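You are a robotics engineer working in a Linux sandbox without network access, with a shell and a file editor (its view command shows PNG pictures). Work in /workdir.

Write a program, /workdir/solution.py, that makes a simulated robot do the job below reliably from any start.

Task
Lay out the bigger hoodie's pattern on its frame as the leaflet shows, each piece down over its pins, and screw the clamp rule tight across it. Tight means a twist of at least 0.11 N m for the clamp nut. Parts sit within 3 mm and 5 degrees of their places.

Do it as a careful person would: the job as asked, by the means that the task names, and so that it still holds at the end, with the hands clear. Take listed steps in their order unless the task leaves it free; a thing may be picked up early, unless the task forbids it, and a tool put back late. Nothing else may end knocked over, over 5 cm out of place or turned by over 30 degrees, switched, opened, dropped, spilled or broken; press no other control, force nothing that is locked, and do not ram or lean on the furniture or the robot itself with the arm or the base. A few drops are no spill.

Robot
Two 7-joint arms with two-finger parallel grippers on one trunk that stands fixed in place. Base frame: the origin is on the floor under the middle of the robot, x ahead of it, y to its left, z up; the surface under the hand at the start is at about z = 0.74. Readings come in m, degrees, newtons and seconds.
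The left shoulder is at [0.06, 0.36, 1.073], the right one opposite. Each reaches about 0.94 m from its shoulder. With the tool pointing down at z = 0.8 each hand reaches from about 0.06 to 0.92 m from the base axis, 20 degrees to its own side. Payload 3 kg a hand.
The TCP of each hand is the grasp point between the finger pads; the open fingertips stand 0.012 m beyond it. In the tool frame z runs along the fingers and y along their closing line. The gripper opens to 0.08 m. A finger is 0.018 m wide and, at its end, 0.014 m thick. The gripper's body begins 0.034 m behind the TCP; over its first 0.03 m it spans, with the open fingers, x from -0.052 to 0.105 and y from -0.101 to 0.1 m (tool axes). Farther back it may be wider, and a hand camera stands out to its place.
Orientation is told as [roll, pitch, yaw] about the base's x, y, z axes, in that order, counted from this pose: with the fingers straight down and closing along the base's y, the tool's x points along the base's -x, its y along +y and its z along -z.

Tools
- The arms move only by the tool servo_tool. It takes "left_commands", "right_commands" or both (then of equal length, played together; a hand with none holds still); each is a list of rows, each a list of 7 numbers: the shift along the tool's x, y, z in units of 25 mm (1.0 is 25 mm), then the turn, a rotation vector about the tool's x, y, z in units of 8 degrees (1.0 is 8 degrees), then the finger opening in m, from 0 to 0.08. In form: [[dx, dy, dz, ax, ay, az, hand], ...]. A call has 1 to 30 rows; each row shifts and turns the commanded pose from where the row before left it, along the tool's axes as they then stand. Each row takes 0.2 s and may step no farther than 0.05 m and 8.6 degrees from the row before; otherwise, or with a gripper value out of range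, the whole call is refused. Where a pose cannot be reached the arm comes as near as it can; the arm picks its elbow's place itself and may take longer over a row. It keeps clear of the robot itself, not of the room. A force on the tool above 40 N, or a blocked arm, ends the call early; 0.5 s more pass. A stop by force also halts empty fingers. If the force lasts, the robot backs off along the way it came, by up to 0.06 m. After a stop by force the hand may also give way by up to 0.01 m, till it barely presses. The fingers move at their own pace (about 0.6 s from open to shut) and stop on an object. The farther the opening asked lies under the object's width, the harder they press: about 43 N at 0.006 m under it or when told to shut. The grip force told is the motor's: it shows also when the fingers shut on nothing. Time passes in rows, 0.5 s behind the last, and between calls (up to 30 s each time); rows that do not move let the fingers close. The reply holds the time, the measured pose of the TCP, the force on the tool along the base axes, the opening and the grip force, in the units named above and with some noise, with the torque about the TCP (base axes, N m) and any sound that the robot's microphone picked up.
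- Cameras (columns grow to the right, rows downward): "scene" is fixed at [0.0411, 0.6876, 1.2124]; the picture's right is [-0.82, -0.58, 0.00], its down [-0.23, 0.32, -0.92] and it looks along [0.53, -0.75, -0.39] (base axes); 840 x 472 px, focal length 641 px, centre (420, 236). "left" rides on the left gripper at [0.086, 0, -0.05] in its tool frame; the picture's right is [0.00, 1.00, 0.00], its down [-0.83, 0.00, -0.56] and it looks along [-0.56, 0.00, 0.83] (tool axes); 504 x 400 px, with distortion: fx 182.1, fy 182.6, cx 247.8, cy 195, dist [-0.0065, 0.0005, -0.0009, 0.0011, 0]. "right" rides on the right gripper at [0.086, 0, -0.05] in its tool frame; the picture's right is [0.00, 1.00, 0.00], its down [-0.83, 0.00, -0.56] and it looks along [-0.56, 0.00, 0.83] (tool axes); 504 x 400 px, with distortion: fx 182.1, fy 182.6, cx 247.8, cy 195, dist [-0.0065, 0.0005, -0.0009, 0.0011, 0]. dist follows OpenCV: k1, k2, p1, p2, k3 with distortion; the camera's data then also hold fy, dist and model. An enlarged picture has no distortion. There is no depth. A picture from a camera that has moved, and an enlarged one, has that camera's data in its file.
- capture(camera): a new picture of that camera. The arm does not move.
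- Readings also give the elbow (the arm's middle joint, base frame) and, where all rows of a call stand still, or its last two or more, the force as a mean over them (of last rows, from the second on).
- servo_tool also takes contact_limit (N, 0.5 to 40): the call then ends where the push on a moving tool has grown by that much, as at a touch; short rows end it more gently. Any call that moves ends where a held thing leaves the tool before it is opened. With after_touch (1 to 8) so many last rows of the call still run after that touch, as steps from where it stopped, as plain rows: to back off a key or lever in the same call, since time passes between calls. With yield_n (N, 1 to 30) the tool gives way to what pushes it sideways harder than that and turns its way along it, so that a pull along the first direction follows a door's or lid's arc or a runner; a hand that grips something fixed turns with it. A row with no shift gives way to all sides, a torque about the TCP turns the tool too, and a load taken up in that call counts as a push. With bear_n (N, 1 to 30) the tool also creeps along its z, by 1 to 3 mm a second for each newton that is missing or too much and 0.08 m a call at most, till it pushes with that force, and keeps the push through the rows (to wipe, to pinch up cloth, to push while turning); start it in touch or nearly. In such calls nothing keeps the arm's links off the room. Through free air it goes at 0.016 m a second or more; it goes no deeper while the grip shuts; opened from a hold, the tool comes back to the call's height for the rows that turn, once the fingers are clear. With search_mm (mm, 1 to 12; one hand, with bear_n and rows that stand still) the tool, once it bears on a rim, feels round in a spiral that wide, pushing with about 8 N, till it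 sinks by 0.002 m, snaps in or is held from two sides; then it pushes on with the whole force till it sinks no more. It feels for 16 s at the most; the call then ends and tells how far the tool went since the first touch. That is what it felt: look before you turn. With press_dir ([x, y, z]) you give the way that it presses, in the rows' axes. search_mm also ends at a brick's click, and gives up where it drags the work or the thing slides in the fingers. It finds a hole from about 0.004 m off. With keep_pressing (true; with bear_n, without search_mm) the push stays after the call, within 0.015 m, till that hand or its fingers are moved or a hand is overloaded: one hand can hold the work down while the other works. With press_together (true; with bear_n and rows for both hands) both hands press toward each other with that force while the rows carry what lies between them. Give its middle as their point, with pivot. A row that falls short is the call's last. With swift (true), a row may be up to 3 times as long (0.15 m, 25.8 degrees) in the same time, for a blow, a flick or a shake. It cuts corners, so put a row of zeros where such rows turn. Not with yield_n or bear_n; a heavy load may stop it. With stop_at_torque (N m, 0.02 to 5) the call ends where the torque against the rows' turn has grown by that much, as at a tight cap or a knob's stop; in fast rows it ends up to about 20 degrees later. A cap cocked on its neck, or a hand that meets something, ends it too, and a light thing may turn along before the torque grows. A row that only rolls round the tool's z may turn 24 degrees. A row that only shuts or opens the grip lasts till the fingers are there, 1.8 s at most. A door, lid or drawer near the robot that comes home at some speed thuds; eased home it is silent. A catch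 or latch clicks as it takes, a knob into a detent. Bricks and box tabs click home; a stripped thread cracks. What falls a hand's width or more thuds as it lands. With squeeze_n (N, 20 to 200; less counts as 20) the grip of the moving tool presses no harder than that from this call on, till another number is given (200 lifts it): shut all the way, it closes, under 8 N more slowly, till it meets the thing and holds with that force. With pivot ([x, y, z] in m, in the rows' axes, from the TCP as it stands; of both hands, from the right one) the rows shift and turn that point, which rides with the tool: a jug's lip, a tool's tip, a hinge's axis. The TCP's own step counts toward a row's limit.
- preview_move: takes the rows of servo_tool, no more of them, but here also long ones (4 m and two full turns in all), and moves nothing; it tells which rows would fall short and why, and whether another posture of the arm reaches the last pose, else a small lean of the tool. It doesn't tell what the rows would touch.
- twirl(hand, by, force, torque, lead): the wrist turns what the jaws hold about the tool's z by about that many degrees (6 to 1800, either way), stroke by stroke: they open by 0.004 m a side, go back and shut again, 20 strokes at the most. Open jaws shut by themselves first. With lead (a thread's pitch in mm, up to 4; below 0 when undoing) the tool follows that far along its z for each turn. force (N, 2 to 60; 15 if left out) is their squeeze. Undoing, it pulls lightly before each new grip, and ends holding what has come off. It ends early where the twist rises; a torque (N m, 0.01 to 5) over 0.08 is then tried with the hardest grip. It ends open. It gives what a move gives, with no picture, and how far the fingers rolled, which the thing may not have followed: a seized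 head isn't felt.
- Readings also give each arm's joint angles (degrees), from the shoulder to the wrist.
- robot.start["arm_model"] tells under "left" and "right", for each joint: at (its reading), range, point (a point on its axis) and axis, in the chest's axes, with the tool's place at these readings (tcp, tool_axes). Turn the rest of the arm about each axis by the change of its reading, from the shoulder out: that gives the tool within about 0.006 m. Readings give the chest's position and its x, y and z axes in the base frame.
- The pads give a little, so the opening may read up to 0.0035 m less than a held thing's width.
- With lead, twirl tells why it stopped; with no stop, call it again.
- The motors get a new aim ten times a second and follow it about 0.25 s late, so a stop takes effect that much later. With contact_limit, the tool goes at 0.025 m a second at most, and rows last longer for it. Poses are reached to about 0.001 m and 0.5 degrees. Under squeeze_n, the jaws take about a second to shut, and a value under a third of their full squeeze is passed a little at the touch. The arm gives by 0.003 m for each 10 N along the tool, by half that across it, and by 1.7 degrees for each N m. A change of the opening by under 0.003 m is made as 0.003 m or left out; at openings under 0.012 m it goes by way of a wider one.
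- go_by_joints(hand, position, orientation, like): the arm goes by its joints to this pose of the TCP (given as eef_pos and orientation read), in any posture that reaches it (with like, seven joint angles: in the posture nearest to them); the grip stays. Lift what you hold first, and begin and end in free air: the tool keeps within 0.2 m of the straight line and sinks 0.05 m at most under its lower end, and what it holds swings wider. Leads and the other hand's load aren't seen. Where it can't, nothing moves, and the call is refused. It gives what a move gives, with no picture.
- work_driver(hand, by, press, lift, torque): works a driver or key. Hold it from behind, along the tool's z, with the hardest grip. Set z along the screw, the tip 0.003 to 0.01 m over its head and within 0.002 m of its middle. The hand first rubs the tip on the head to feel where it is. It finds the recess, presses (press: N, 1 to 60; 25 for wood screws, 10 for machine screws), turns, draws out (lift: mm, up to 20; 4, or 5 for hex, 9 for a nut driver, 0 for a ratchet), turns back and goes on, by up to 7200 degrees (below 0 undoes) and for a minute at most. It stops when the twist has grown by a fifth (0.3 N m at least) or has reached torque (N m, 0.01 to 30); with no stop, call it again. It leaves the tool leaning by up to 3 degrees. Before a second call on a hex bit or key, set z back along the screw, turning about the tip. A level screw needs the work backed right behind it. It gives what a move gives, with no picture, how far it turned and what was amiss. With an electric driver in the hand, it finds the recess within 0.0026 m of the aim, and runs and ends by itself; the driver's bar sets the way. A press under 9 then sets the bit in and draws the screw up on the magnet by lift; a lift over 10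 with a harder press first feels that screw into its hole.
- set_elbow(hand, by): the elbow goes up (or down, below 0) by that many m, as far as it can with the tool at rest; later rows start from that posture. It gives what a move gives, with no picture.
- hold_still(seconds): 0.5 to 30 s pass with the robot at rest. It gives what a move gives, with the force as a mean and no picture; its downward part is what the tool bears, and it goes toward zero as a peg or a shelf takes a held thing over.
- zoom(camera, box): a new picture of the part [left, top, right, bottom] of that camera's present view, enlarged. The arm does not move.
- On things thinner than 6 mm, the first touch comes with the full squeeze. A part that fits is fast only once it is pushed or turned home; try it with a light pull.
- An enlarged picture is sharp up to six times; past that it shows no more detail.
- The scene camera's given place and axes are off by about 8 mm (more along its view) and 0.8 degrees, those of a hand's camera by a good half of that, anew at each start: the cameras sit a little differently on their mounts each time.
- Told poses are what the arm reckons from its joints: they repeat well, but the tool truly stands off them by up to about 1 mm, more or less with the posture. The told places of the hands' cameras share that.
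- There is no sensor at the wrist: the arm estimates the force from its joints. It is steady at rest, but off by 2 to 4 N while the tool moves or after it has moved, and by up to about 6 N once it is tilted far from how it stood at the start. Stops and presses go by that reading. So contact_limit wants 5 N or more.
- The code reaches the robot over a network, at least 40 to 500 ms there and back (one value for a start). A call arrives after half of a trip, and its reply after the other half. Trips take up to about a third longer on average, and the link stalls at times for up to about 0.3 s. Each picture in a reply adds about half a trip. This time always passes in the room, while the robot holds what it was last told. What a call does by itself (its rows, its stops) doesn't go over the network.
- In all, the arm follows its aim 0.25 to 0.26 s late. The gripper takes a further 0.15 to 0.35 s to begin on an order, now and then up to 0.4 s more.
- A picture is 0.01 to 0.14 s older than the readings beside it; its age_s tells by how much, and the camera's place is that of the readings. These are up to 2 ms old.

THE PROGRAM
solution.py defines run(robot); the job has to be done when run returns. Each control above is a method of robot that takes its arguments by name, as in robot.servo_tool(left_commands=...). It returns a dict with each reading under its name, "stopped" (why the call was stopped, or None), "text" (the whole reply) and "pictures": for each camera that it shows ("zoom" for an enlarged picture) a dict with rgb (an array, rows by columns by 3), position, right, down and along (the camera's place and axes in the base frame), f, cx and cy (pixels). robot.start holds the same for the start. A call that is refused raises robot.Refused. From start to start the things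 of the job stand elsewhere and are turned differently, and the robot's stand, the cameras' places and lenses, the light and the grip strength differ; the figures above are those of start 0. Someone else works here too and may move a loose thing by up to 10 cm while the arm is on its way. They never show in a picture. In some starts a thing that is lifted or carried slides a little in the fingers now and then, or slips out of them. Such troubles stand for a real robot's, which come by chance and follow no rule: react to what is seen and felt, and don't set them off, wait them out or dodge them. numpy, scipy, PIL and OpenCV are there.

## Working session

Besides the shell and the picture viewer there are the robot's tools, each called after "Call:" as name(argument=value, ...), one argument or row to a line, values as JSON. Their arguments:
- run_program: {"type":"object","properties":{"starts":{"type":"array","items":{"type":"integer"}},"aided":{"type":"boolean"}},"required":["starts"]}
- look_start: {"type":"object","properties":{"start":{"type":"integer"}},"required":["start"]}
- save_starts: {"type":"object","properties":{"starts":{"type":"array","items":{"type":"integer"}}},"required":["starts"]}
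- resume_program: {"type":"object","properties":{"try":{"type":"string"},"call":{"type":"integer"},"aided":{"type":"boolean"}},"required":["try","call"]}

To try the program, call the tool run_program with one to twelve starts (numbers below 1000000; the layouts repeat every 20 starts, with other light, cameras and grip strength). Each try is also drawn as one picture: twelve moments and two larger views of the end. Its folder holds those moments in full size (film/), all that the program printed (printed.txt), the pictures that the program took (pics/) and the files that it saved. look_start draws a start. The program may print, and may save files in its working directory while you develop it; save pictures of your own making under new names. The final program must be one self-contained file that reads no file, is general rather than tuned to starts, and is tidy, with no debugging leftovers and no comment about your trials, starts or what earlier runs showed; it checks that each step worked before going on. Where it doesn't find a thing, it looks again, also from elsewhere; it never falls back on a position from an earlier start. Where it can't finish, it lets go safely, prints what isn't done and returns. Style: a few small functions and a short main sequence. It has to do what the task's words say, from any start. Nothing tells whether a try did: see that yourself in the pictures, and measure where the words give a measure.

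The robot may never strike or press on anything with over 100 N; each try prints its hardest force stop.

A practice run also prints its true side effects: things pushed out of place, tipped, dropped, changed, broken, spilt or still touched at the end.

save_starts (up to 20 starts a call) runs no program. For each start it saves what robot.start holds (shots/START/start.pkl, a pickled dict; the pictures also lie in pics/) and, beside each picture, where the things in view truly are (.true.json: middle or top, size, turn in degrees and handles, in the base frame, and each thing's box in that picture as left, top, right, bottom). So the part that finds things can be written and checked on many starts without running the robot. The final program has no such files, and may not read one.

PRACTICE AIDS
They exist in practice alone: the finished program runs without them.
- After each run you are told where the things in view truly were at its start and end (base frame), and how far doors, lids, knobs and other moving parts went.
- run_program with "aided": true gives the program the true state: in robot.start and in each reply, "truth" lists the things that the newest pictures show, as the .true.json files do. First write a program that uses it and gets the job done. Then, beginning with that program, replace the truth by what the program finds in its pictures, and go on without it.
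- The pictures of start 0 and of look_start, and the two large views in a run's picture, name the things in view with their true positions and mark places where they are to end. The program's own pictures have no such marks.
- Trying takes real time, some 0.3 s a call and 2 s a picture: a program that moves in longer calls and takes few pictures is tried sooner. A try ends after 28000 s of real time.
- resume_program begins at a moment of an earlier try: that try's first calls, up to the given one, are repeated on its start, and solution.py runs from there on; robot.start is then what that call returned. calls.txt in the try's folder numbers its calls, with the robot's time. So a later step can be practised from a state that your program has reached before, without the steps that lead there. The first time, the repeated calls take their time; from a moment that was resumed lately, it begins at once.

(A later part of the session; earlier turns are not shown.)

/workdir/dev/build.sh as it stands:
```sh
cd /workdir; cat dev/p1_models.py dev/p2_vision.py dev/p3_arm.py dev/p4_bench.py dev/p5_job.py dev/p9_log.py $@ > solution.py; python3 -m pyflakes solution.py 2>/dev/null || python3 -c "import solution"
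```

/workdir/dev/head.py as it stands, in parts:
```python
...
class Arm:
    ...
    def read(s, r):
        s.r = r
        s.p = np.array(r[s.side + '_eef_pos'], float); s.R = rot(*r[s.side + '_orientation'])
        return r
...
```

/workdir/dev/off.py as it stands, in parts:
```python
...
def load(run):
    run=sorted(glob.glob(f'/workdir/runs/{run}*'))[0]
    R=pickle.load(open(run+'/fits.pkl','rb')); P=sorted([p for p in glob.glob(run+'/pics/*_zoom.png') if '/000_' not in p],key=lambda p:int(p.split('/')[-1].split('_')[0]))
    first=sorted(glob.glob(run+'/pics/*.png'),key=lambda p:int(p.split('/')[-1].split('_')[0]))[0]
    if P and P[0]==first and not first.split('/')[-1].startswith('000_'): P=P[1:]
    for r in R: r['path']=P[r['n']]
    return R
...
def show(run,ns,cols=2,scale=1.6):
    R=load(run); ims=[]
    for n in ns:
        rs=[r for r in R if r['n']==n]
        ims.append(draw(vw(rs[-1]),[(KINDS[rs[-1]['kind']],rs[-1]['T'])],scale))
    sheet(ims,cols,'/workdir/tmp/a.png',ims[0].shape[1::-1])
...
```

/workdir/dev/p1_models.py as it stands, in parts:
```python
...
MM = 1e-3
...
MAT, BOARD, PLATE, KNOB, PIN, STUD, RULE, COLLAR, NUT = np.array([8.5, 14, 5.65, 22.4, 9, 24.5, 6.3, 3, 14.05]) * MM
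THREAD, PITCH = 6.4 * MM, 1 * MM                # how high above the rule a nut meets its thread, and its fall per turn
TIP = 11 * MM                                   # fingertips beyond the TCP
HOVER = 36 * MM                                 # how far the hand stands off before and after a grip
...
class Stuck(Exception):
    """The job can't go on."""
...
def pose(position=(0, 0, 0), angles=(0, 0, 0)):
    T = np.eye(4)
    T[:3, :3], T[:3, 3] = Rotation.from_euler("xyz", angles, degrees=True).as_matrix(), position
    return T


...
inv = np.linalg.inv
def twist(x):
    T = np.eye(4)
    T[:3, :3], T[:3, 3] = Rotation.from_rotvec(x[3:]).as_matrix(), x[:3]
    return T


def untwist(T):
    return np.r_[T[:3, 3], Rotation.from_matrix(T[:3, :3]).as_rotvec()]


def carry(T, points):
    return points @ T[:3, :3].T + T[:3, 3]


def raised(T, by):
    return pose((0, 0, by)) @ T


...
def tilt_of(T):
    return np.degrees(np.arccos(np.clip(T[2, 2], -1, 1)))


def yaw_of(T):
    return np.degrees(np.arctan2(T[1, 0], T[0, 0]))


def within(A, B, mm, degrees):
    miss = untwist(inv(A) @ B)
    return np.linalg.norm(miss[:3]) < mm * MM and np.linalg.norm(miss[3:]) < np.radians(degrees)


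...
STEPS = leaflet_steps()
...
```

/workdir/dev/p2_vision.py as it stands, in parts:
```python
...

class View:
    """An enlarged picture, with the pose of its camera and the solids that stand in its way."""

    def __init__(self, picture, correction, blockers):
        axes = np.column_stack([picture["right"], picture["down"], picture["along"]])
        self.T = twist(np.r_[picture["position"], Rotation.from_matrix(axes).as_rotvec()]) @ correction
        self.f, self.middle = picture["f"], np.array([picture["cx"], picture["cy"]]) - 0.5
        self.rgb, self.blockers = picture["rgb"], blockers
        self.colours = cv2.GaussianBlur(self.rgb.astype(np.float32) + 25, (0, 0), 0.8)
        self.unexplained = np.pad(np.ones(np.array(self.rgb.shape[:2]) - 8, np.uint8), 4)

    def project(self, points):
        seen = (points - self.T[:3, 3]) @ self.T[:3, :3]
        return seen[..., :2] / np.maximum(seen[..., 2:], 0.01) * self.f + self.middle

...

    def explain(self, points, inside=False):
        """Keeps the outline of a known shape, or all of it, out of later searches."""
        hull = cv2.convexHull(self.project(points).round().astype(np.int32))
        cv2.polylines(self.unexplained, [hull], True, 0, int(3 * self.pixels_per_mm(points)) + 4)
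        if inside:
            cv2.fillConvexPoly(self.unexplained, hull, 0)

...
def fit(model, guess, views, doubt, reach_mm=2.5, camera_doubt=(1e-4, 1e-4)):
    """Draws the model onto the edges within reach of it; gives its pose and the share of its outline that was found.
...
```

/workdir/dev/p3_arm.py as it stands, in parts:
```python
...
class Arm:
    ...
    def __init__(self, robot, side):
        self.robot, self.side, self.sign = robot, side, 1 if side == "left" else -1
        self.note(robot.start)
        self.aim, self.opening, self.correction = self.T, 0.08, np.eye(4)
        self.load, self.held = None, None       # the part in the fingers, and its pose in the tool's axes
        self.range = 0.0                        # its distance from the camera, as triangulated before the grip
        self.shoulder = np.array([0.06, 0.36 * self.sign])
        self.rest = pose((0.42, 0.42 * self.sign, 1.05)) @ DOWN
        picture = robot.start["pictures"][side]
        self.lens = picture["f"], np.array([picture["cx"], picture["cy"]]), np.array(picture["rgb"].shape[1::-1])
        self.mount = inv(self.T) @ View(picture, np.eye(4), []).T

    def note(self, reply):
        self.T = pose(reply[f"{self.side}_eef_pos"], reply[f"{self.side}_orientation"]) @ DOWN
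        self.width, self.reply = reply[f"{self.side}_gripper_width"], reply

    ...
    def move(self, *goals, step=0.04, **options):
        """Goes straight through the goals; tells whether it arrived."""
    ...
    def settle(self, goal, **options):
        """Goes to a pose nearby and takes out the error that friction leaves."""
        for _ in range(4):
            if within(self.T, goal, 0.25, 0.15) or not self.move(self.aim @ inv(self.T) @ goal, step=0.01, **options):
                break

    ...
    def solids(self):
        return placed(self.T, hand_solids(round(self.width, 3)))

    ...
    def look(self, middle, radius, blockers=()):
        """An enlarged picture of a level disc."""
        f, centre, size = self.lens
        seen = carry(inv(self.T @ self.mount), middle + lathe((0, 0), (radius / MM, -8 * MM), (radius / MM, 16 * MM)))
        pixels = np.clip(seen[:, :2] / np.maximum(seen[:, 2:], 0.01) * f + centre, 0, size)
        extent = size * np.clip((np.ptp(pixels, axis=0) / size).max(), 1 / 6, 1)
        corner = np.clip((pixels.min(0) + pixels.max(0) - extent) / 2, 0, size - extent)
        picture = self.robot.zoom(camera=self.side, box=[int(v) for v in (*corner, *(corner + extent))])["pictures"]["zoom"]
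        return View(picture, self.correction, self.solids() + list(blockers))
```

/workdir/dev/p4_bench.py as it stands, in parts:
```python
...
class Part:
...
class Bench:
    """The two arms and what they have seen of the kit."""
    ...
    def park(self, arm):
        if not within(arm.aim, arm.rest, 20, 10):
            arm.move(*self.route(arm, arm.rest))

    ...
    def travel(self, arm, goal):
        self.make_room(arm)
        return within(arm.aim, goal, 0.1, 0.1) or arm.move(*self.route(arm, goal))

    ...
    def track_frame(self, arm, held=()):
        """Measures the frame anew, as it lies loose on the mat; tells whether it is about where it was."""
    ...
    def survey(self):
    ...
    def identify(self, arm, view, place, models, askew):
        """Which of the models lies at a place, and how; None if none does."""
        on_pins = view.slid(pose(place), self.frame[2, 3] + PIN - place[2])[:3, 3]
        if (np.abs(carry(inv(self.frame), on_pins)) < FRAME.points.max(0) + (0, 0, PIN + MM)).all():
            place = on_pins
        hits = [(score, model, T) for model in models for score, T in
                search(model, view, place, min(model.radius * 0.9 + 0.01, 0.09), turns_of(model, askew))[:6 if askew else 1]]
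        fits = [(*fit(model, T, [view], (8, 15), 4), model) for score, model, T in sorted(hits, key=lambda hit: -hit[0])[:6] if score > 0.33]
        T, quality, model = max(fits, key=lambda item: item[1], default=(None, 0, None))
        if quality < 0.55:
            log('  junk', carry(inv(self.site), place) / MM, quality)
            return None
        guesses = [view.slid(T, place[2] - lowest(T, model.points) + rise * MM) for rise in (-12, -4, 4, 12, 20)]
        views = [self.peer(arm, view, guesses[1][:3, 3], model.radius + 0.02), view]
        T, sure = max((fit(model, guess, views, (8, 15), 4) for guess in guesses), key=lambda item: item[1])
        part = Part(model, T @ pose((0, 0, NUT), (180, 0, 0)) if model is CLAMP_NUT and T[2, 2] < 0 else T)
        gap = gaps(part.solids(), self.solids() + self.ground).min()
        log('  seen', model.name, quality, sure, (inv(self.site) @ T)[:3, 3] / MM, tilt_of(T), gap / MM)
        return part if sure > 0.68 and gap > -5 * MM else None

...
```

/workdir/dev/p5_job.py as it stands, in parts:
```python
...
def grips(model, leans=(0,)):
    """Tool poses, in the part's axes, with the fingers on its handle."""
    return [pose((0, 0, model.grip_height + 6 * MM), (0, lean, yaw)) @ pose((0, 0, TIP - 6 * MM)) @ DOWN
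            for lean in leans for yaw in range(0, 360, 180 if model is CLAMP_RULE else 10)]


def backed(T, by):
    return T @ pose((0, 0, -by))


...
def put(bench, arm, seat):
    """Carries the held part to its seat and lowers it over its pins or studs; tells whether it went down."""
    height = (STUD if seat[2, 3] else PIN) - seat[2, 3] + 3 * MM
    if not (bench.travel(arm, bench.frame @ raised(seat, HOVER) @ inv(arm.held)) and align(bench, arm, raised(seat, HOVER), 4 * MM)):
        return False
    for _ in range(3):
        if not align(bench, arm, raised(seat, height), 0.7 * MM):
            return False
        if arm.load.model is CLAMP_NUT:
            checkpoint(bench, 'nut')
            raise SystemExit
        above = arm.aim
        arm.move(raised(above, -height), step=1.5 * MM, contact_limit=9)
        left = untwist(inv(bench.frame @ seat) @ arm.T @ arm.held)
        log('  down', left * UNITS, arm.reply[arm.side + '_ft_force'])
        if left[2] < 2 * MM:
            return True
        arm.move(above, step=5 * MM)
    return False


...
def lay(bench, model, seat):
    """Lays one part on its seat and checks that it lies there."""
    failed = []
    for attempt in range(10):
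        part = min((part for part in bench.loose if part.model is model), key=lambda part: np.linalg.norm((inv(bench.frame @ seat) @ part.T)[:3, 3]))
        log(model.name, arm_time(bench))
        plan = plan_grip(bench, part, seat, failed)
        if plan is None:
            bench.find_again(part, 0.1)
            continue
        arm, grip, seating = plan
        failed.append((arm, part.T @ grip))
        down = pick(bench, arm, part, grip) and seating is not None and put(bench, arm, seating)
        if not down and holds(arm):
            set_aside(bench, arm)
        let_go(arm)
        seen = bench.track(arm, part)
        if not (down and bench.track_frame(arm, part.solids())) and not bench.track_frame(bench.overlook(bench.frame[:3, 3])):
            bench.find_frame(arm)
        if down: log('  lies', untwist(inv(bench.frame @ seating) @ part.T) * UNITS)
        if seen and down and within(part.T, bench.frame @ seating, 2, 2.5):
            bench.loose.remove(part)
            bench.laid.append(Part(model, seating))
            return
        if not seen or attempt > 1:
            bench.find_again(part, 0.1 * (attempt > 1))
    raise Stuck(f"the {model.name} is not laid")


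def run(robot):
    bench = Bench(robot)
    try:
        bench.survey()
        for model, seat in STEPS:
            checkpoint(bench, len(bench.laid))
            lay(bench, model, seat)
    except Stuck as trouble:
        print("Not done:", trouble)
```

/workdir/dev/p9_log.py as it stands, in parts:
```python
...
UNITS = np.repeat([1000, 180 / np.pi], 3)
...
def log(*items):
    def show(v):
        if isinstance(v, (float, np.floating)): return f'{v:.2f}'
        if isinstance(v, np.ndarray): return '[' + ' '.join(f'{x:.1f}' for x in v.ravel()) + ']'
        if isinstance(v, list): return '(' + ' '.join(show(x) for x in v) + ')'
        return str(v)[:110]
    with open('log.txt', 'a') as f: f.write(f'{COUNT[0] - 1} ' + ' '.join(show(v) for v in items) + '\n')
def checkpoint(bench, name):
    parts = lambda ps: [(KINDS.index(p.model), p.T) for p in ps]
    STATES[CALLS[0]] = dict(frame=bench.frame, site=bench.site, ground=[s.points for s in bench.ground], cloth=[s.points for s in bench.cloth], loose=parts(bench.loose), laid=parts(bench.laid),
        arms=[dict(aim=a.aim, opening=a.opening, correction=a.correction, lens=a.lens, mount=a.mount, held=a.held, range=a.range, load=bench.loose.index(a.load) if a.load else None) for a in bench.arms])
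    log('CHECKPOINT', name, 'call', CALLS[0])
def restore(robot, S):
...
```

```bash
cd /workdir && cat > dev/ed.py <<'P'
def sub(path, old, new, count=1):
    path = '/workdir/dev/' + path
    s = open(path).read()
    assert s.count(old) >= 1, (path, old)
    open(path, 'w').write(s.replace(old, new, count))
def cut(path, a, b, new):
    path = '/workdir/dev/' + path
    s = open(path).read()
    i = s.index(a); j = s.index(b, i + 1) if b else len(s)
    open(path, 'w').write(s[:i] + new + s[j:])
P
cd dev && python3 - <<'P'
from ed import *
sub('p2_vision.py', '''    def explain(self, points, inside=False):
        """Keeps the outline of a known shape, or all of it, out of later searches."""
        hull = cv2.convexHull(self.project(points).round().astype(np.int32))
''', '''    def hull(self, points):
        return cv2.convexHull(self.project(points).round().astype(np.int32))

    def contrast(self, points):
        """How much the colour inside a shape's outline differs from that around it."""
        inside = cv2.fillConvexPoly(np.zeros_like(self.unexplained), self.hull(points), 1)
        around = cv2.dilate(inside, np.ones((15, 15))) > inside
        return np.abs(np.log(np.median(self.colours[inside > 0], 0) / np.median(self.colours[around], 0))).max() if around.any() else 0

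    def explain(self, points, inside=False):
        """Keeps the outline of a known shape, or all of it, out of later searches."""
        hull = self.hull(points)
''')
sub('p3_arm.py', '''        return View(picture, self.correction, self.solids() + list(blockers))''',
'''        self.T = camera_pose(picture) @ inv(self.mount)
        return View(picture, self.correction, self.solids() + list(blockers))''')
sub('p3_arm.py', 'inv(self.T) @ View(picture, np.eye(4), []).T', 'inv(self.T) @ camera_pose(picture)')
sub('p2_vision.py', '''        axes = np.column_stack([picture["right"], picture["down"], picture["along"]])
        self.T = twist(np.r_[picture["position"], Rotation.from_matrix(axes).as_rotvec()]) @ correction
''', '''        self.T = camera_pose(picture) @ correction
''')
sub('p2_vision.py', '''class View:''', '''def camera_pose(picture):
    axes = np.column_stack([picture["right"], picture["down"], picture["along"]])
    return twist(np.r_[picture["position"], Rotation.from_matrix(axes).as_rotvec()])


class View:''')
sub('p4_bench.py', '''        part = Part(model, T @ pose((0, 0, NUT), (180, 0, 0)) if model is CLAMP_NUT and T[2, 2] < 0 else T)
''', '''        part, contrast = Part(model, T), views[0].contrast(carry(T, model.points))
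''')
sub('p4_bench.py', 'tilt_of(T), gap / MM)', 'tilt_of(T), gap / MM, contrast)')
sub('p4_bench.py', 'sure > 0.68 and gap > -5 * MM', 'sure > 0.68 and gap > -5 * MM and contrast > 0.12')
sub('p5_job.py', '''        if arm.load.model is CLAMP_NUT:
            checkpoint(bench, 'nut')
            raise SystemExit
''', '')
sub('p5_job.py', 'within(part.T, bench.frame @ seating, 2, 2.5)', 'within(part.T, bench.frame @ seating, 2, 8 if model is CLAMP_NUT else 2.5)')
cut('p5_job.py', 'def run(robot):', None, '''# ---------------------------------------------------------------- clamping

def measure_nut(bench, arm, nut):
    """Measures how high a nut sits on its stud; tells whether it was seen there."""
    bench.track_frame(arm)
    guess = bench.frame @ nut.T
    view = arm.look(guess[:3, 3] + (0, 0, NUT / 2), 0.02)
    T, quality = max((fit(CLAMP_NUT, raised(guess, rise * MM), [view], (2, 3)) for rise in (-2, 0, 2, 4, 6)), key=lambda item: item[1])
    eye, spot = carry(inv(bench.frame), np.array([view.T[:3, 3], T[:3, 3]]))
    ray = spot - eye
    spot = eye + ray * ((nut.T[:3, 3] - eye)[:2] @ ray[:2]) / (ray[:2] @ ray[:2])
    log('  nut', quality, (spot - nut.T[:3, 3]) / MM, 'gap', (spot[2] - PLATE - RULE) / MM, untwist(inv(guess) @ T) * UNITS)
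    if seen := quality > 0.6 and np.linalg.norm((spot - nut.T[:3, 3])[:2]) < 2 * MM:
        nut.T = raised(nut.T, spot[2] - nut.T[2, 3])
    return seen


def turn_nut(bench, nut, gap=None):
    """Screws a nut down to a gap above the rule or, given none, until it is tight; gives the degrees turned."""
    arm = bench.arms[int(nut.T[1, 3] < 0)]
    grip, turned = pose(angles=(0, 0, -90 * arm.sign - yaw_of(nut.T))) @ grips(CLAMP_NUT)[0], 0
    arm.opening = CLAMP_NUT.width + 10 * MM
    bench.travel(arm, backed(bench.frame @ nut.T @ grip, 20 * MM))
    for _ in range(8):
        if not measure_nut(bench, arm, nut):
            raise Stuck("a clamp nut is not on its stud")
        way = nut.T[2, 3] - PLATE - RULE - (-PITCH if gap is None else gap)
        if gap is not None and way < 0.3 * MM:
            break
        arm.move(bench.frame @ nut.T @ grip, step=4 * MM, contact_limit=12)
        arm.settle(bench.frame @ nut.T @ grip, contact_limit=12)
        arm.note(bench.robot.twirl(hand=arm.side, by=float(np.clip(way / PITCH, 0.3, 3) * 360), torque=TIGHT, lead=PITCH / MM))
        log('  twirl', way / MM, arm.reply['fingers rolled'], arm.reply['strokes'], arm.reply['stopped'], untwist(inv(bench.frame @ nut.T @ grip) @ arm.T) * UNITS, arm.reply['time_s'])
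        turned, tight, arm.aim = turned + arm.reply["fingers rolled"], "torque" in str(arm.reply["stopped"]), arm.T
        nut.T = raised(nut.T, -arm.reply["fingers rolled"] / 360 * PITCH)
        arm.move(backed(arm.aim, 20 * MM), backed(bench.frame @ nut.T @ grip, 20 * MM))
        if tight:
            measure_nut(bench, arm, nut)
            break
    else:
        raise Stuck("a clamp nut does not go down")
    return turned


def clamp(bench):
    """Tightens the nuts in turn, as one alone would lever the rule's far end up."""
    first, second = bench.laid[-2:]
    turn_nut(bench, first, gap=0.8 * MM)
    checkpoint(bench, 'first down')
    for nut in (second, first, second, first):
        log('turned', turn_nut(bench, nut))
        checkpoint(bench, 'turned')


def run(robot):
    bench = Bench(robot)
    try:
        bench.survey()
        for model, seat in STEPS:
            checkpoint(bench, len(bench.laid))
            lay(bench, model, seat)
        checkpoint(bench, 'laid')
        clamp(bench)
        print("Done.")
    except Stuck as trouble:
        print("Not done:", trouble)
    for arm in bench.arms:
        bench.park(arm)
''')
sub('p1_models.py', 'TIP = 11 * MM', 'TIGHT = 0.18                                    # N m; the task asks for 0.11\nTIP = 11 * MM')
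P
cd .. && sh dev/build.sh
```

```text
(no output)
```

Call:
run_program(
  starts=[1,9],
)

```text
start 1: the program ran to its end; ended at 2392 s after 1877 calls; force stops 0; side effects: none; picture: runs/019_start1/film.png
truly, at the start (base frame, m): front piece middle [0.5, 0.315, 0.76], turned -86.0 degrees; front piece middle [0.68, -0.205, 0.76], turned -93.0 degrees; yoke piece middle [0.71, -0.29, 0.76], turned -78.0 degrees; yoke piece middle [0.62, 0.225, 0.76], turned -98.0 degrees; side panel middle [0.51, 0.245, 0.76], turned -93.0 degrees; side panel middle [0.677, -0.378, 0.751], turned 74.0 degrees; sleeve piece middle [0.51, -0.205, 0.76], turned -87.0 degrees; sleeve piece middle [0.63, 0.315, 0.76], turned -94.0 degrees; cuff piece middle [0.76, 0.331, 0.76], turned 85.0 degrees; cuff piece middle [0.585, -0.29, 0.76], turned -104.0 degrees; hood half middle [0.693, 0.221, 0.76], turned 46.0 degrees; hood half middle [0.595, -0.215, 0.76], turned -110.0 degrees; centre strip middle [0.5, -0.262, 0.76], turned -90.0 degrees; neck insert middle [0.647, -0.29, 0.76], turned -65.0 degrees; hood gusset middle [0.51, 0.2, 0.76], turned -85.0 degrees; hem band middle [0.476, -0.052, 0.76], turned -90.0 degrees
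truly, at the end (base frame, m): front piece middle [0.581, -0.026, 0.774], turned -90.0 degrees; front piece middle [0.581, 0.045, 0.774], turned -90.0 degrees; yoke piece middle [0.651, -0.026, 0.774], turned -90.0 degrees; yoke piece middle [0.651, 0.045, 0.774], turned -90.0 degrees; side panel middle [0.581, 0.081, 0.774], turned -90.0 degrees; side panel middle [0.581, -0.061, 0.774], turned -90.0 degrees; sleeve piece middle [0.605, -0.095, 0.775], turned -90.0 degrees; sleeve piece middle [0.605, 0.114, 0.774], turned -90.0 degrees; cuff piece middle [0.544, 0.115, 0.774], turned 90.0 degrees; cuff piece middle [0.544, -0.095, 0.774], turned -90.0 degrees; hood half middle [0.7, -0.021, 0.774], turned -90.0 degrees; hood half middle [0.7, 0.041, 0.774], turned -90.0 degrees; centre strip middle [0.581, 0.01, 0.774], turned -90.0 degrees; neck insert middle [0.651, 0.009, 0.774], turned -90.0 degrees; hood gusset middle [0.7, 0.009, 0.774], turned -90.0 degrees; hem band middle [0.524, 0.01, 0.774], turned -90.0 degrees
Not done: a clamp nut does not go down

start 9: the program ran to its end; ended at 1643 s after 1425 calls; force stops 0; side effects: none; picture: runs/019_start9/film.png
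truly, at the start (base frame, m): front piece middle [0.5, 0.265, 0.76], turned -86.0 degrees; front piece middle [0.68, -0.255, 0.76], turned -93.0 degrees; yoke piece middle [0.71, -0.34, 0.76], turned -78.0 degrees; yoke piece middle [0.62, 0.175, 0.76], turned -98.0 degrees; side panel middle [0.51, 0.195, 0.76], turned -93.0 degrees; side panel middle [0.463, -0.385, 0.76], turned 7.0 degrees; sleeve piece middle [0.51, -0.255, 0.76], turned -87.0 degrees; sleeve piece middle [0.63, 0.265, 0.76], turned -94.0 degrees; cuff piece middle [0.776, 0.341, 0.749], turned 168.0 degrees; cuff piece middle [0.585, -0.34, 0.76], turned -104.0 degrees; hood half middle [0.705, 0.185, 0.76], turned -75.0 degrees; hood half middle [0.595, -0.265, 0.76], turned -110.0 degrees; centre strip middle [0.5, -0.312, 0.76], turned -90.0 degrees; neck insert middle [0.647, -0.34, 0.76], turned -65.0 degrees; hood gusset middle [0.51, 0.15, 0.76], turned -85.0 degrees; hem band middle [0.476, -0.102, 0.76], turned -90.0 degrees
truly, at the end (base frame, m): front piece middle [0.582, -0.076, 0.774], turned -90.0 degrees; front piece middle [0.582, -0.005, 0.774], turned -90.0 degrees; yoke piece middle [0.652, -0.075, 0.774], turned -90.0 degrees; yoke piece middle [0.651, -0.004, 0.774], turned -90.0 degrees; side panel middle [0.582, 0.031, 0.774], turned -90.0 degrees; side panel middle [0.582, -0.111, 0.774], turned -90.0 degrees; sleeve piece middle [0.51, -0.255, 0.76], turned -87.0 degrees; sleeve piece middle [0.63, 0.265, 0.76], turned -94.0 degrees; cuff piece middle [0.776, 0.341, 0.749], turned 168.0 degrees; cuff piece middle [0.585, -0.34, 0.76], turned -104.0 degrees; hood half middle [0.701, -0.071, 0.774], turned -91.0 degrees; hood half middle [0.701, -0.009, 0.774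], turned -90.0 degrees; centre strip middle [0.582, -0.04, 0.774], turned -90.0 degrees; neck insert middle [0.652, -0.04, 0.774], turned -89.0 degrees; hood gusset middle [0.701, -0.04, 0.774], turned -90.0 degrees; hem band middle [0.525, -0.04, 0.774], turned -90.0 degrees
Not done: the cuff is not laid
```

```bash
cd /workdir && grep -n "CHECKPOINT" runs/019_start1/log.txt | tr '\n' ';' | sed 's/CHECKPOINT//g' | cut -c1-900; echo; awk '/CHECKPOINT 16 /{f=1} f' runs/019_start1/log.txt | grep -v "  frame" | cut -c1-170 | head -120
```

```text
38:65  0 call 128;55:73  1 call 159;72:81  2 call 190;95:93  3 call 232;275:215  4 call 626;292:223  5 call 656;312:233  6 call 693;397:279  7 call 857;492:331  8 call 1047;509:339  9 call 1078;529:349  10 call 1114;549:359  11 call 1151;566:367  12 call 1183;593:381  13 call 1232;613:391  14 call 1269;736:458  15 call 1508;753:466  16 call 1539;773:476  17 call 1576;835:512  18 call 1719;852:520  laid call 1750;883:532  first down call 1787;897:540  turned call 1818;

466 CHECKPOINT 16 call 1539
466 clamp rule 1768.50
466   plan 0.74 left ([-0.0 0.2 0.1] [0.0 -0.0 0.1])
467   track 0.99 [0.7 -0.4 -1.5 0.0 0.7 0.2]
468   track 0.74 [1.3 0.1 -1.1 0.3 -1.6 0.3]
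468   both  0.82 [0.5 0.0 -0.5 -0.0 -1.0 0.0]
468   width 43.60 30.40
469   held 0.88 [2.0 -0.0 -1.0 -0.0 0.5 -0.1] [-1.6 -0.1 21.1] 2.16
470   miss [1.3 0.8 3.1]
471   held 0.88 [1.7 0.0 -1.4 0.0 0.3 -0.1] [-1.7 -0.2 21.2] 2.27
472   miss [1.4 0.3 1.0]
473   held 0.90 [2.0 -0.0 -1.5 0.0 0.0 -0.0] [-1.8 -0.6 21.2] 2.31
474   miss [0.5 0.1 0.1]
474   down [0.5 -0.2 -0.2 -0.1 -0.1 0.1] (-0.80 0.40 1.80)
475   track 0.82 [-0.4 0.1 -0.0 0.1 -0.6 -0.0]
476   lies [0.2 -0.2 -0.1 0.1 -0.7 0.1]
476 CHECKPOINT 17 call 1576
476 clamp nut 1810.60
476   plan 0.28 left ([-0.0 0.2 -9.1] [-0.1 0.1 20.3])
477   track 0.95 [-0.7 0.2 -0.3 -0.1 0.3 0.5]
478   track 0.96 [0.4 -0.2 -0.3 -0.0 -0.3 0.7]
478   both  0.95 [0.2 -0.1 -0.2 -0.0 -0.2 0.6]
478   width 22.90 30.40
479   held 0.94 [-0.4 -0.2 0.3 -0.1 0.0 0.5] [0.2 -0.5 16.2] -0.22
480   miss [1.5 1.3 0.6]
481   held 0.96 [-0.0 0.0 -0.2 0.0 -0.0 -0.1] [0.1 -0.5 16.2] -0.18
482   plan 0.11 left ([0.0 -0.3 -0.0])
483   track 0.95 [-0.8 -0.8 0.5 0.2 0.5 1.2]
484 clamp nut 1857.30
484   plan 0.27 left ([0.0 0.6 0.1] [-0.1 -0.2 20.1])
485   track 0.93 [-0.2 -0.0 0.0 0.1 -0.2 0.9]
486   track 0.97 [0.2 -0.0 -0.5 -0.1 0.1 0.4]
486   both  0.95 [0.4 -0.1 -0.6 -0.1 -0.1 0.8]
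486   width 22.90 30.00
487   held 0.93 [-0.0 -0.0 0.3 -0.1 0.1 0.2] [0.6 -0.6 16.5] -0.31
488   miss [2.0 0.6 1.6]
489   held 0.95 [-0.2 0.1 0.6 0.1 -0.0 0.6] [0.8 -0.5 16.3] -0.55
490   plan 0.10 left ([0.2 -0.0 -0.0])
491   track 0.62 [1.7 0.2 -1.0 0.9 -7.0 2.8]
494   seen clamp nut 0.90 0.85 [-130.3 260.1 -14.3] 0.75 -0.42 1.04
494 clamp nut 1910.50
494   plan 0.28 left ([-0.8 -0.0 -43.6] [-0.1 -0.2 20.1])
495   track 0.94 [0.4 0.8 -0.2 0.7 -0.0 0.2]
496   track 0.99 [0.0 -0.1 0.0 0.2 -0.2 0.0]
496   both  0.97 [-0.1 0.1 0.1 0.2 -0.1 0.2]
496   width 23.10 29.70
497   held 0.92 [-0.4 -0.6 -0.3 -0.2 -0.1 -0.1] [0.1 -0.6 16.8] 0.37
498   miss [2.3 0.5 0.4]
499   held 0.94 [0.0 -0.2 -0.1 -0.0 -0.0 -0.2] [0.1 -0.6 16.8] 0.41
500   plan 0.09 left ([0.3 0.0 0.0])
501   track 0.62 [1.7 -0.9 -1.3 -2.4 -6.3 1.7]
504   seen clamp nut 0.90 0.85 [-130.4 260.0 -14.6] 0.70 -0.66 1.06
504 clamp nut 1960.50
504   plan 0.30 left ([-0.2 0.7 34.2] [-0.1 -0.2 10.1])
505   track 0.94 [0.3 0.3 0.3 0.1 -0.1 0.2]
506   track 0.97 [0.1 -0.0 -0.0 0.2 -0.1 -0.1]
506   both  0.95 [0.1 -0.0 -0.0 0.1 -0.1 0.2]
506   width 22.40 29.80
507   held 0.95 [0.5 -0.1 -0.4 0.6 -0.2 -0.6] [-0.4 -0.4 17.0] 0.36
508   miss [1.3 0.6 1.4]
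509   held 0.98 [0.2 0.2 0.1 0.0 -0.0 0.3] [-0.4 -0.4 17.0] 0.39
510   miss [0.3 0.5 0.5]
510 move failed left stopped in row 8 (the force on the tool changed by a [-0.8 0.3 -0.7 0.0 -0.3 -0.2] (-111.60 -49.40 130.30 111.90 54.90 46.00 -2.30)
510   down [-0.2 -0.0 -0.7 0.2 -0.3 0.8] (-1.50 0.60 2.70)
511   track 0.96 [-0.2 -0.1 0.3 -0.6 0.6 -1.4]
512   lies [-0.0 -0.2 -0.3 -0.4 0.4 0.8]
512 CHECKPOINT 18 call 1719
512 clamp nut 1993.10
512   plan 0.27 right ([-0.1 -0.2 0.3] [-0.1 -0.0 -19.7])
513   track 0.96 [-0.2 0.2 0.1 -0.3 0.9 0.0]
514   track 0.90 [-0.2 -0.1 -0.2 0.2 0.0 -0.1]
514   both  0.86 [0.4 0.1 -0.5 0.2 -0.3 0.3]
514   width 22.40 30.10
515   held 0.93 [-0.5 -0.3 0.4 0.1 -0.3 -2.4] [0.4 0.3 15.4] -0.64
516   miss [2.3 0.8 0.3]
517   held 0.92 [0.1 -0.2 0.1 -0.0 -0.1 -0.3] [0.3 0.2 15.4] -0.58
518   miss [0.3 0.1 0.6]
518   down [0.2 0.0 0.8 -0.2 -0.3 -0.4] (-0.60 -0.20 1.20)
519   track 0.94 [-0.7 -0.0 -0.9 -0.6 0.7 -0.3]
520   lies [-0.2 0.1 -0.2 -0.6 0.6 -0.4]
520 CHECKPOINT laid call 1750
522   nut 0.99 [0.1 0.0 -0.1] gap 6.31 [-0.1 0.3 0.2 0.6 0.4 0.1]
522   twirl 5.51 1060.00 7 None [-0.1 -1.7 3.3 0.1 1.1 160.4] 2108.60
522 move failed left None [0.4 -0.9 0.1 0.4 -1.0 -177.1] (-46.40 85.30 80.90 110.50 -89.10 79.30 -209.00)
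524   nut 0.99 [-0.1 0.0 -1.0] gap 2.35 [0.2 -0.8 -0.2 -0.6 -0.4 4.6]
524 move failed left None [0.1 -0.5 -20.8 0.5 -0.8 -176.9] (-46.30 85.10 80.80 110.50 -88.90 79.30 -209.00)
524 move failed left None [0.1 -0.6 -20.7 0.5 -0.8 -176.9] (-46.30 85.10 80.80 110.50 -88.90 79.30 -209.00)
524   twirl 1.55 0.00 0 the jaws are shut, and hold nothing [0.1 -0.6 -20.7 0.5 -0.8 -176.9] 2116.20
524 move failed left None [0.4 -1.0 -20.8 0.5 -0.8 -176.9] (-47.00 85.90 83.70 111.00 -88.70 82.20 -209.10)
526   nut 0.98 [-0.6 0.0 -0.2] gap 2.18 [-0.1 -1.1 1.1 -0.3 -0.4 4.8]
526 move failed left None [0.0 -1.6 -41.1 0.5 -1.2 -176.9] (-47.00 85.80 83.70 111.00 -88.70 82.20 -209.10)
526 move failed left None [0.0 -1.6 -41.1 0.5 -1.2 -176.9] (-47.00 85.80 83.70 111.00 -88.70 82.20 -209.10)
526   twirl 1.38 0.00 0 the jaws are shut, and hold nothing [0.0 -1.7 -41.1 0.5 -1.2 -177.0] 2123.00
526 move failed left None [0.2 -2.3 -40.9 0.5 -1.2 -177.0] (-47.50 86.40 86.50 111.40 -88.30 85.00 -209.00)
528   nut 0.96 [0.8 -0.0 0.0] gap 2.18 [1.0 -0.4 1.3 -0.6 0.3 4.7]
528 move failed left None [0.3 -0.1 -61.0 0.5 -0.1 -176.9] (-47.50 86.40 86.50 111.40 -88.30 85.00 -209.00)
528 move failed left None [0.3 -0.1 -61.0 0.5 -0.1 -176.9] (-47.50 86.40 86.50 111.40 -88.30 85.00 -209.00)
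528   twirl 1.38 0.00 0 the jaws are shut, and hold nothing [0.3 -0.1 -61.1 0.5 -0.1 -176.9] 2129.80
528 move failed left None [0.8 0.0 -61.5 0.5 -0.1 -176.9] (-47.70 87.00 89.30 111.40 -87.80 87.80 -209.00)
530   nut 0.95 [-0.3 0.0 -1.1] gap 1.11 [0.2 -1.2 1.0 -0.4 -0.3 5.0]
530 move failed left None [0.4 -1.8 -82.3 0.5 -1.0 -176.9] (-47.70 87.00 89.30 111.40 -87.80 87.80 -209.00)
530 move failed left None [0.4 -1.8 -82.3 0.5 -1.0 -176.9] (-47.70 87.00 89.30 111.40 -87.80 87.80 -209.00)
530   twirl 0.31 0.00 0 the jaws are shut, and hold nothing [0.4 -1.8 -82.3 0.5 -1.0 -176.9] 2137.10
530 move failed left None [0.3 -2.0 -82.3 0.5 -1.0 -176.9] (-47.70 87.20 91.90 111.30 -87.00 90.30 -209.00)
532   nut 0.93 [-0.2 0.0 -0.6] gap 0.52 [0.3 -1.2 1.9 -0.4 -0.4 4.5]
532 CHECKPOINT first down call 1787
532 move failed left None [-198.3 -269.5 155.8 0.6 -0.2 -87.3] (-47.70 87.20 91.90 111.30 -87.00 90.30 -209.00)
534   nut 0.98 [-0.0 -0.0 -0.2] gap 6.23 [0.1 -0.2 0.1 -0.6 -0.6 -0.8]
534   twirl 7.23 1080.00 7 None [0.2 0.5 2.0 0.5 0.6 -179.5] 2215.10
536   nut 0.98 [0.1 0.0 -0.1] gap 3.12 [0.2 -0.2 0.2 -0.6 -0.6 -1.2]
536   twirl 4.12 1080.00 7 None [0.7 0.2 2.5 0.1 -1.2 -179.4] 2292.70
538   nut 0.97 [-0.0 -0.0 0.1] gap 0.25 [0.1 -0.1 0.3 -0.5 -0.6 -0.2]
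538   twirl 1.25 86.00 3 the twist at the wrist rose to the torque asked for [0.3 0.3 1.1 -0.3 0.0 29.5] 2321.40
540   nut 0.97 [0.2 0.0 -0.0] gap -0.03 [0.3 -0.1 0.2 -0.5 -0.5 -0.0]
540 turned 2246.00
540 CHECKPOINT turned call 1818
540 move failed left None [1.1 -0.2 -83.3 0.4 -0.9 -177.3] (-47.70 87.10 91.80 111.30 -87.00 90.20 -209.00)
542   nut 0.93 [-0.4 0.0 0.3] gap 0.81 [0.1 -1.1 2.6 -0.3 -0.5 4.5]
542 move failed left None [0.4 -2.4 -102.8 0.4 -1.2 -177.1] (-47.70 87.10 91.80 111.30 -87.00 90.20 -209.00)
542 move failed left None [0.4 -2.4 -102.8 0.4 -1.2 -177.1] (-47.70 87.10 91.80 111.30 -87.00 90.20 -209.00)
```

View /workdir/runs/019_start1/film.png

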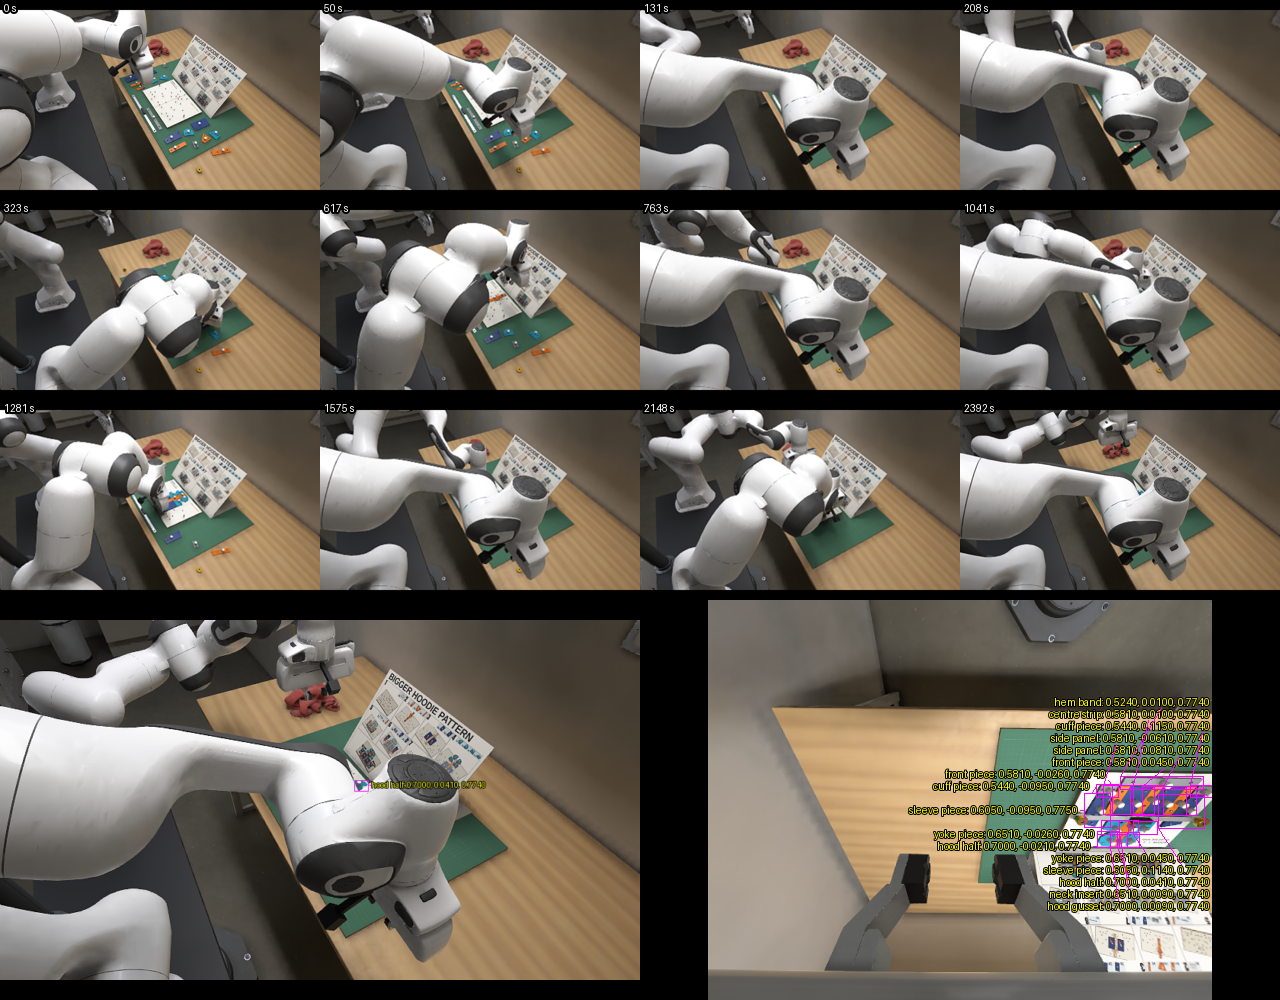

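```bash
cd /workdir && for r in 019_start1 019_start9; do ls -l --time-style=full-iso runs/$r/pics | sed -n '2p;$p' | awk '{print $6,$7,$9}'; done; ls -ld --time-style=full-iso runs/019*; awk '/CHECKPOINT 3 /{f=1} /CHECKPOINT 4 /{f=0} f' runs/019_start1/log.txt | cut -c1-130 | head -75
```

```text
1970-01-01 00:00:00.000000000 000_left.json
1970-01-01 00:00:00.000000000 998_zoom.png
1970-01-01 00:00:00.000000000 000_left.json
1970-01-01 00:00:00.000000000 995_zoom.png
drwxr-xr-x 4 agent agent 4096 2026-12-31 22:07:33.794190318 +0000 runs/019_start1
drwxr-xr-x 4 agent agent 4096 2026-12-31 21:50:25.270146937 +0000 runs/019_start9
93 CHECKPOINT 3 call 232
93 front 315.60
93   plan 0.43 right ([0.2 0.2 37.2] [-0.0 -0.1 40.2])
94   track 0.98 [-0.4 -0.0 -0.1 -0.1 0.0 0.2]
95   track 0.94 [0.2 0.0 -0.2 0.0 -0.0 0.1]
95   both  0.94 [0.1 0.0 -0.2 0.1 -0.0 0.0]
95   width 11.90 30.20
96   held 0.91 [-0.3 1.0 -0.5 0.1 -0.2 -0.3] [0.0 0.4 23.7] 0.36
97   frame 1.00 0.93 [0.3 0.5 -0.2 -0.0 0.1 -0.0]
97   miss [1.0 0.9 1.3]
98   held 0.86 [0.1 -0.2 -0.0 -0.0 0.1 0.0] [0.2 0.3 23.6] 0.08
99   frame 1.00 0.93 [0.1 -0.1 -0.0 -0.0 -0.0 -0.0]
99   miss [1.0 0.7 1.8]
100   held 0.87 [0.1 0.0 0.1 0.1 -0.0 0.0] [0.2 0.3 23.6] 0.13
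101   frame 0.99 0.93 [-0.2 0.1 0.1 -0.0 0.0 -0.0]
101   miss [0.1 1.0 0.1]
102   held 0.88 [0.2 0.1 -0.1 0.1 0.0 0.1] [0.3 0.3 23.6] 0.07
103   frame 0.99 0.92 [-0.0 -0.0 -0.1 0.0 -0.0 0.0]
103   miss [0.6 0.6 0.5]
103   down [0.2 0.3 0.2 -0.0 0.1 0.2] (-0.50 0.20 2.80)
104   track 0.62 [-0.2 -1.1 0.9 1.4 0.4 -0.0]
105   frame 1.00 0.93 [-0.1 0.2 0.0 -0.0 0.0 -0.0]
105   lies [0.3 0.1 0.1 -0.0 0.1 0.2]
107   seen front 0.84 0.87 [-46.8 34.7 1.1] 0.82 0.15 0.73
107 front 367.80
107   plan 0.43 left ([-0.3 0.8 30.5] [0.0 0.1 30.1])
108   track 0.76 [-2.1 -1.4 2.1 0.7 0.3 -0.1]
109   track 0.59 [-0.8 0.0 -0.8 -0.3 -0.7 0.0]
109   both  0.60 [0.2 0.1 -0.5 0.1 -0.3 -0.0]
110   track 0.75 [-0.2 -0.0 -0.1 -0.1 -0.1 -0.0]
111   frame 0.99 0.92 [1.3 -1.2 0.4 0.1 -0.1 0.3]
111 front 377.50
111   plan 0.45 left ([-0.7 -0.1 -99.6] [0.0 0.1 -99.6])
112   track 0.89 [2.3 1.4 -2.4 -2.6 -0.4 -0.2]
113   track 0.89 [0.3 0.0 -0.3 0.7 0.3 -0.4]
113   both  0.89 [0.1 -0.1 -0.2 0.3 0.1 -0.1]
113   width 11.90 29.90
114   held 0.96 [-0.0 0.5 0.0 2.8 -0.5 0.4] [0.6 -0.7 22.8] -0.28
115   frame 1.00 0.90 [-0.2 0.5 -0.5 -0.1 0.1 -0.1]
115   miss [0.4 1.2 2.3]
116   held 0.83 [1.7 0.1 0.1 -0.7 -0.1 0.3] [0.5 -0.7 22.7] -0.29
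117   frame 1.00 0.89 [0.5 -0.1 -0.0 0.1 0.0 -0.0]
117   miss [1.4 0.4 0.5]
118   held 0.89 [1.3 0.4 0.2 0.6 0.0 -0.3] [0.6 -0.7 22.8] -0.27
119   frame 1.00 0.87 [-0.3 0.2 0.1 -0.0 0.0 0.0]
119   miss [2.6 0.8 0.7]
120   held 0.81 [1.4 0.1 0.2 -0.2 -0.1 -0.1] [0.5 -0.8 22.8] -0.24
121   frame 0.99 0.92 [0.1 -0.1 -0.0 0.0 -0.0 -0.0]
121   miss [1.4 0.2 0.2]
122   held 0.81 [1.0 0.1 0.3 -0.4 0.1 0.3] [0.5 -0.7 22.7] -0.30
123   frame 1.00 0.91 [-0.1 -0.2 -0.1 -0.0 0.0 0.0]
123   miss [2.0 0.3 0.7]
123   plan 0.04 left ([0.1 -2.0 -0.0])
124   track 0.95 [0.1 0.2 0.2 -0.3 0.1 -0.4]
125   frame 0.99 0.88 [-1.2 0.3 0.6 -0.1 -0.2 -0.1]
127   seen front 0.74 0.59 [-71.9 417.2 -20.2] 0.40 1.83 0.63
129   seen front 0.97 0.64 [-71.9 418.1 -20.4] 1.36 0.64 0.62
131   seen clamp nut 0.90 0.85 [-132.8 413.6 -22.6] 0.25 -0.18 0.48
132   seen front 0.87 0.71 [-70.4 419.9 -23.2] 0.12 -0.80 0.57
132 front 456.50
132   plan 0.31 left ([0.1 -0.1 -9.8] [0.1 -0.1 -109.9])
133   track 0.98 [0.6 0.5 0.4 0.0 0.2 -0.2]
134   track 0.97 [0.0 -0.1 0.4 -0.3 0.2 -0.3]
134   both  0.96 [0.0 0.2 0.4 0.3 -0.0 -0.0]
134   width 11.40 30.10
135   held 0.93 [0.6 0.2 -0.4 0.2 -0.2 0.0] [-0.5 -0.7 22.7] 0.31
136   frame 0.99 0.92 [1.4 -0.3 -0.5 0.1 0.2 0.1]
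136   miss [1.2 1.5 0.7]
137   held 0.91 [1.6 -0.3 -0.1 -0.5 0.1 0.0] [-0.6 -0.5 22.7] 0.37
138   frame 0.99 0.91 [-0.0 -0.1 -0.1 -0.0 -0.0 0.0]
138   miss [2.1 0.7 0.5]
139   held 0.92 [1.5 -0.1 -0.1 -0.1 0.0 -0.1] [-0.6 -0.5 22.7] 0.39
140   frame 1.00 0.91 [-0.1 0.1 -0.0 0.0 0.0 -0.0]
140   miss [0.8 1.1 0.6]
141   held 0.92 [1.9 -0.3 0.3 -0.4 -0.1 0.1] [-0.7 -0.5 22.6] 0.41
```

```bash
cd /workdir && python3 -c "
import sys; sys.path.insert(0,'dev')
from off import *
show('019_start1',[104,109,120,129],2,1.5)"
```

```text
(no output)
```

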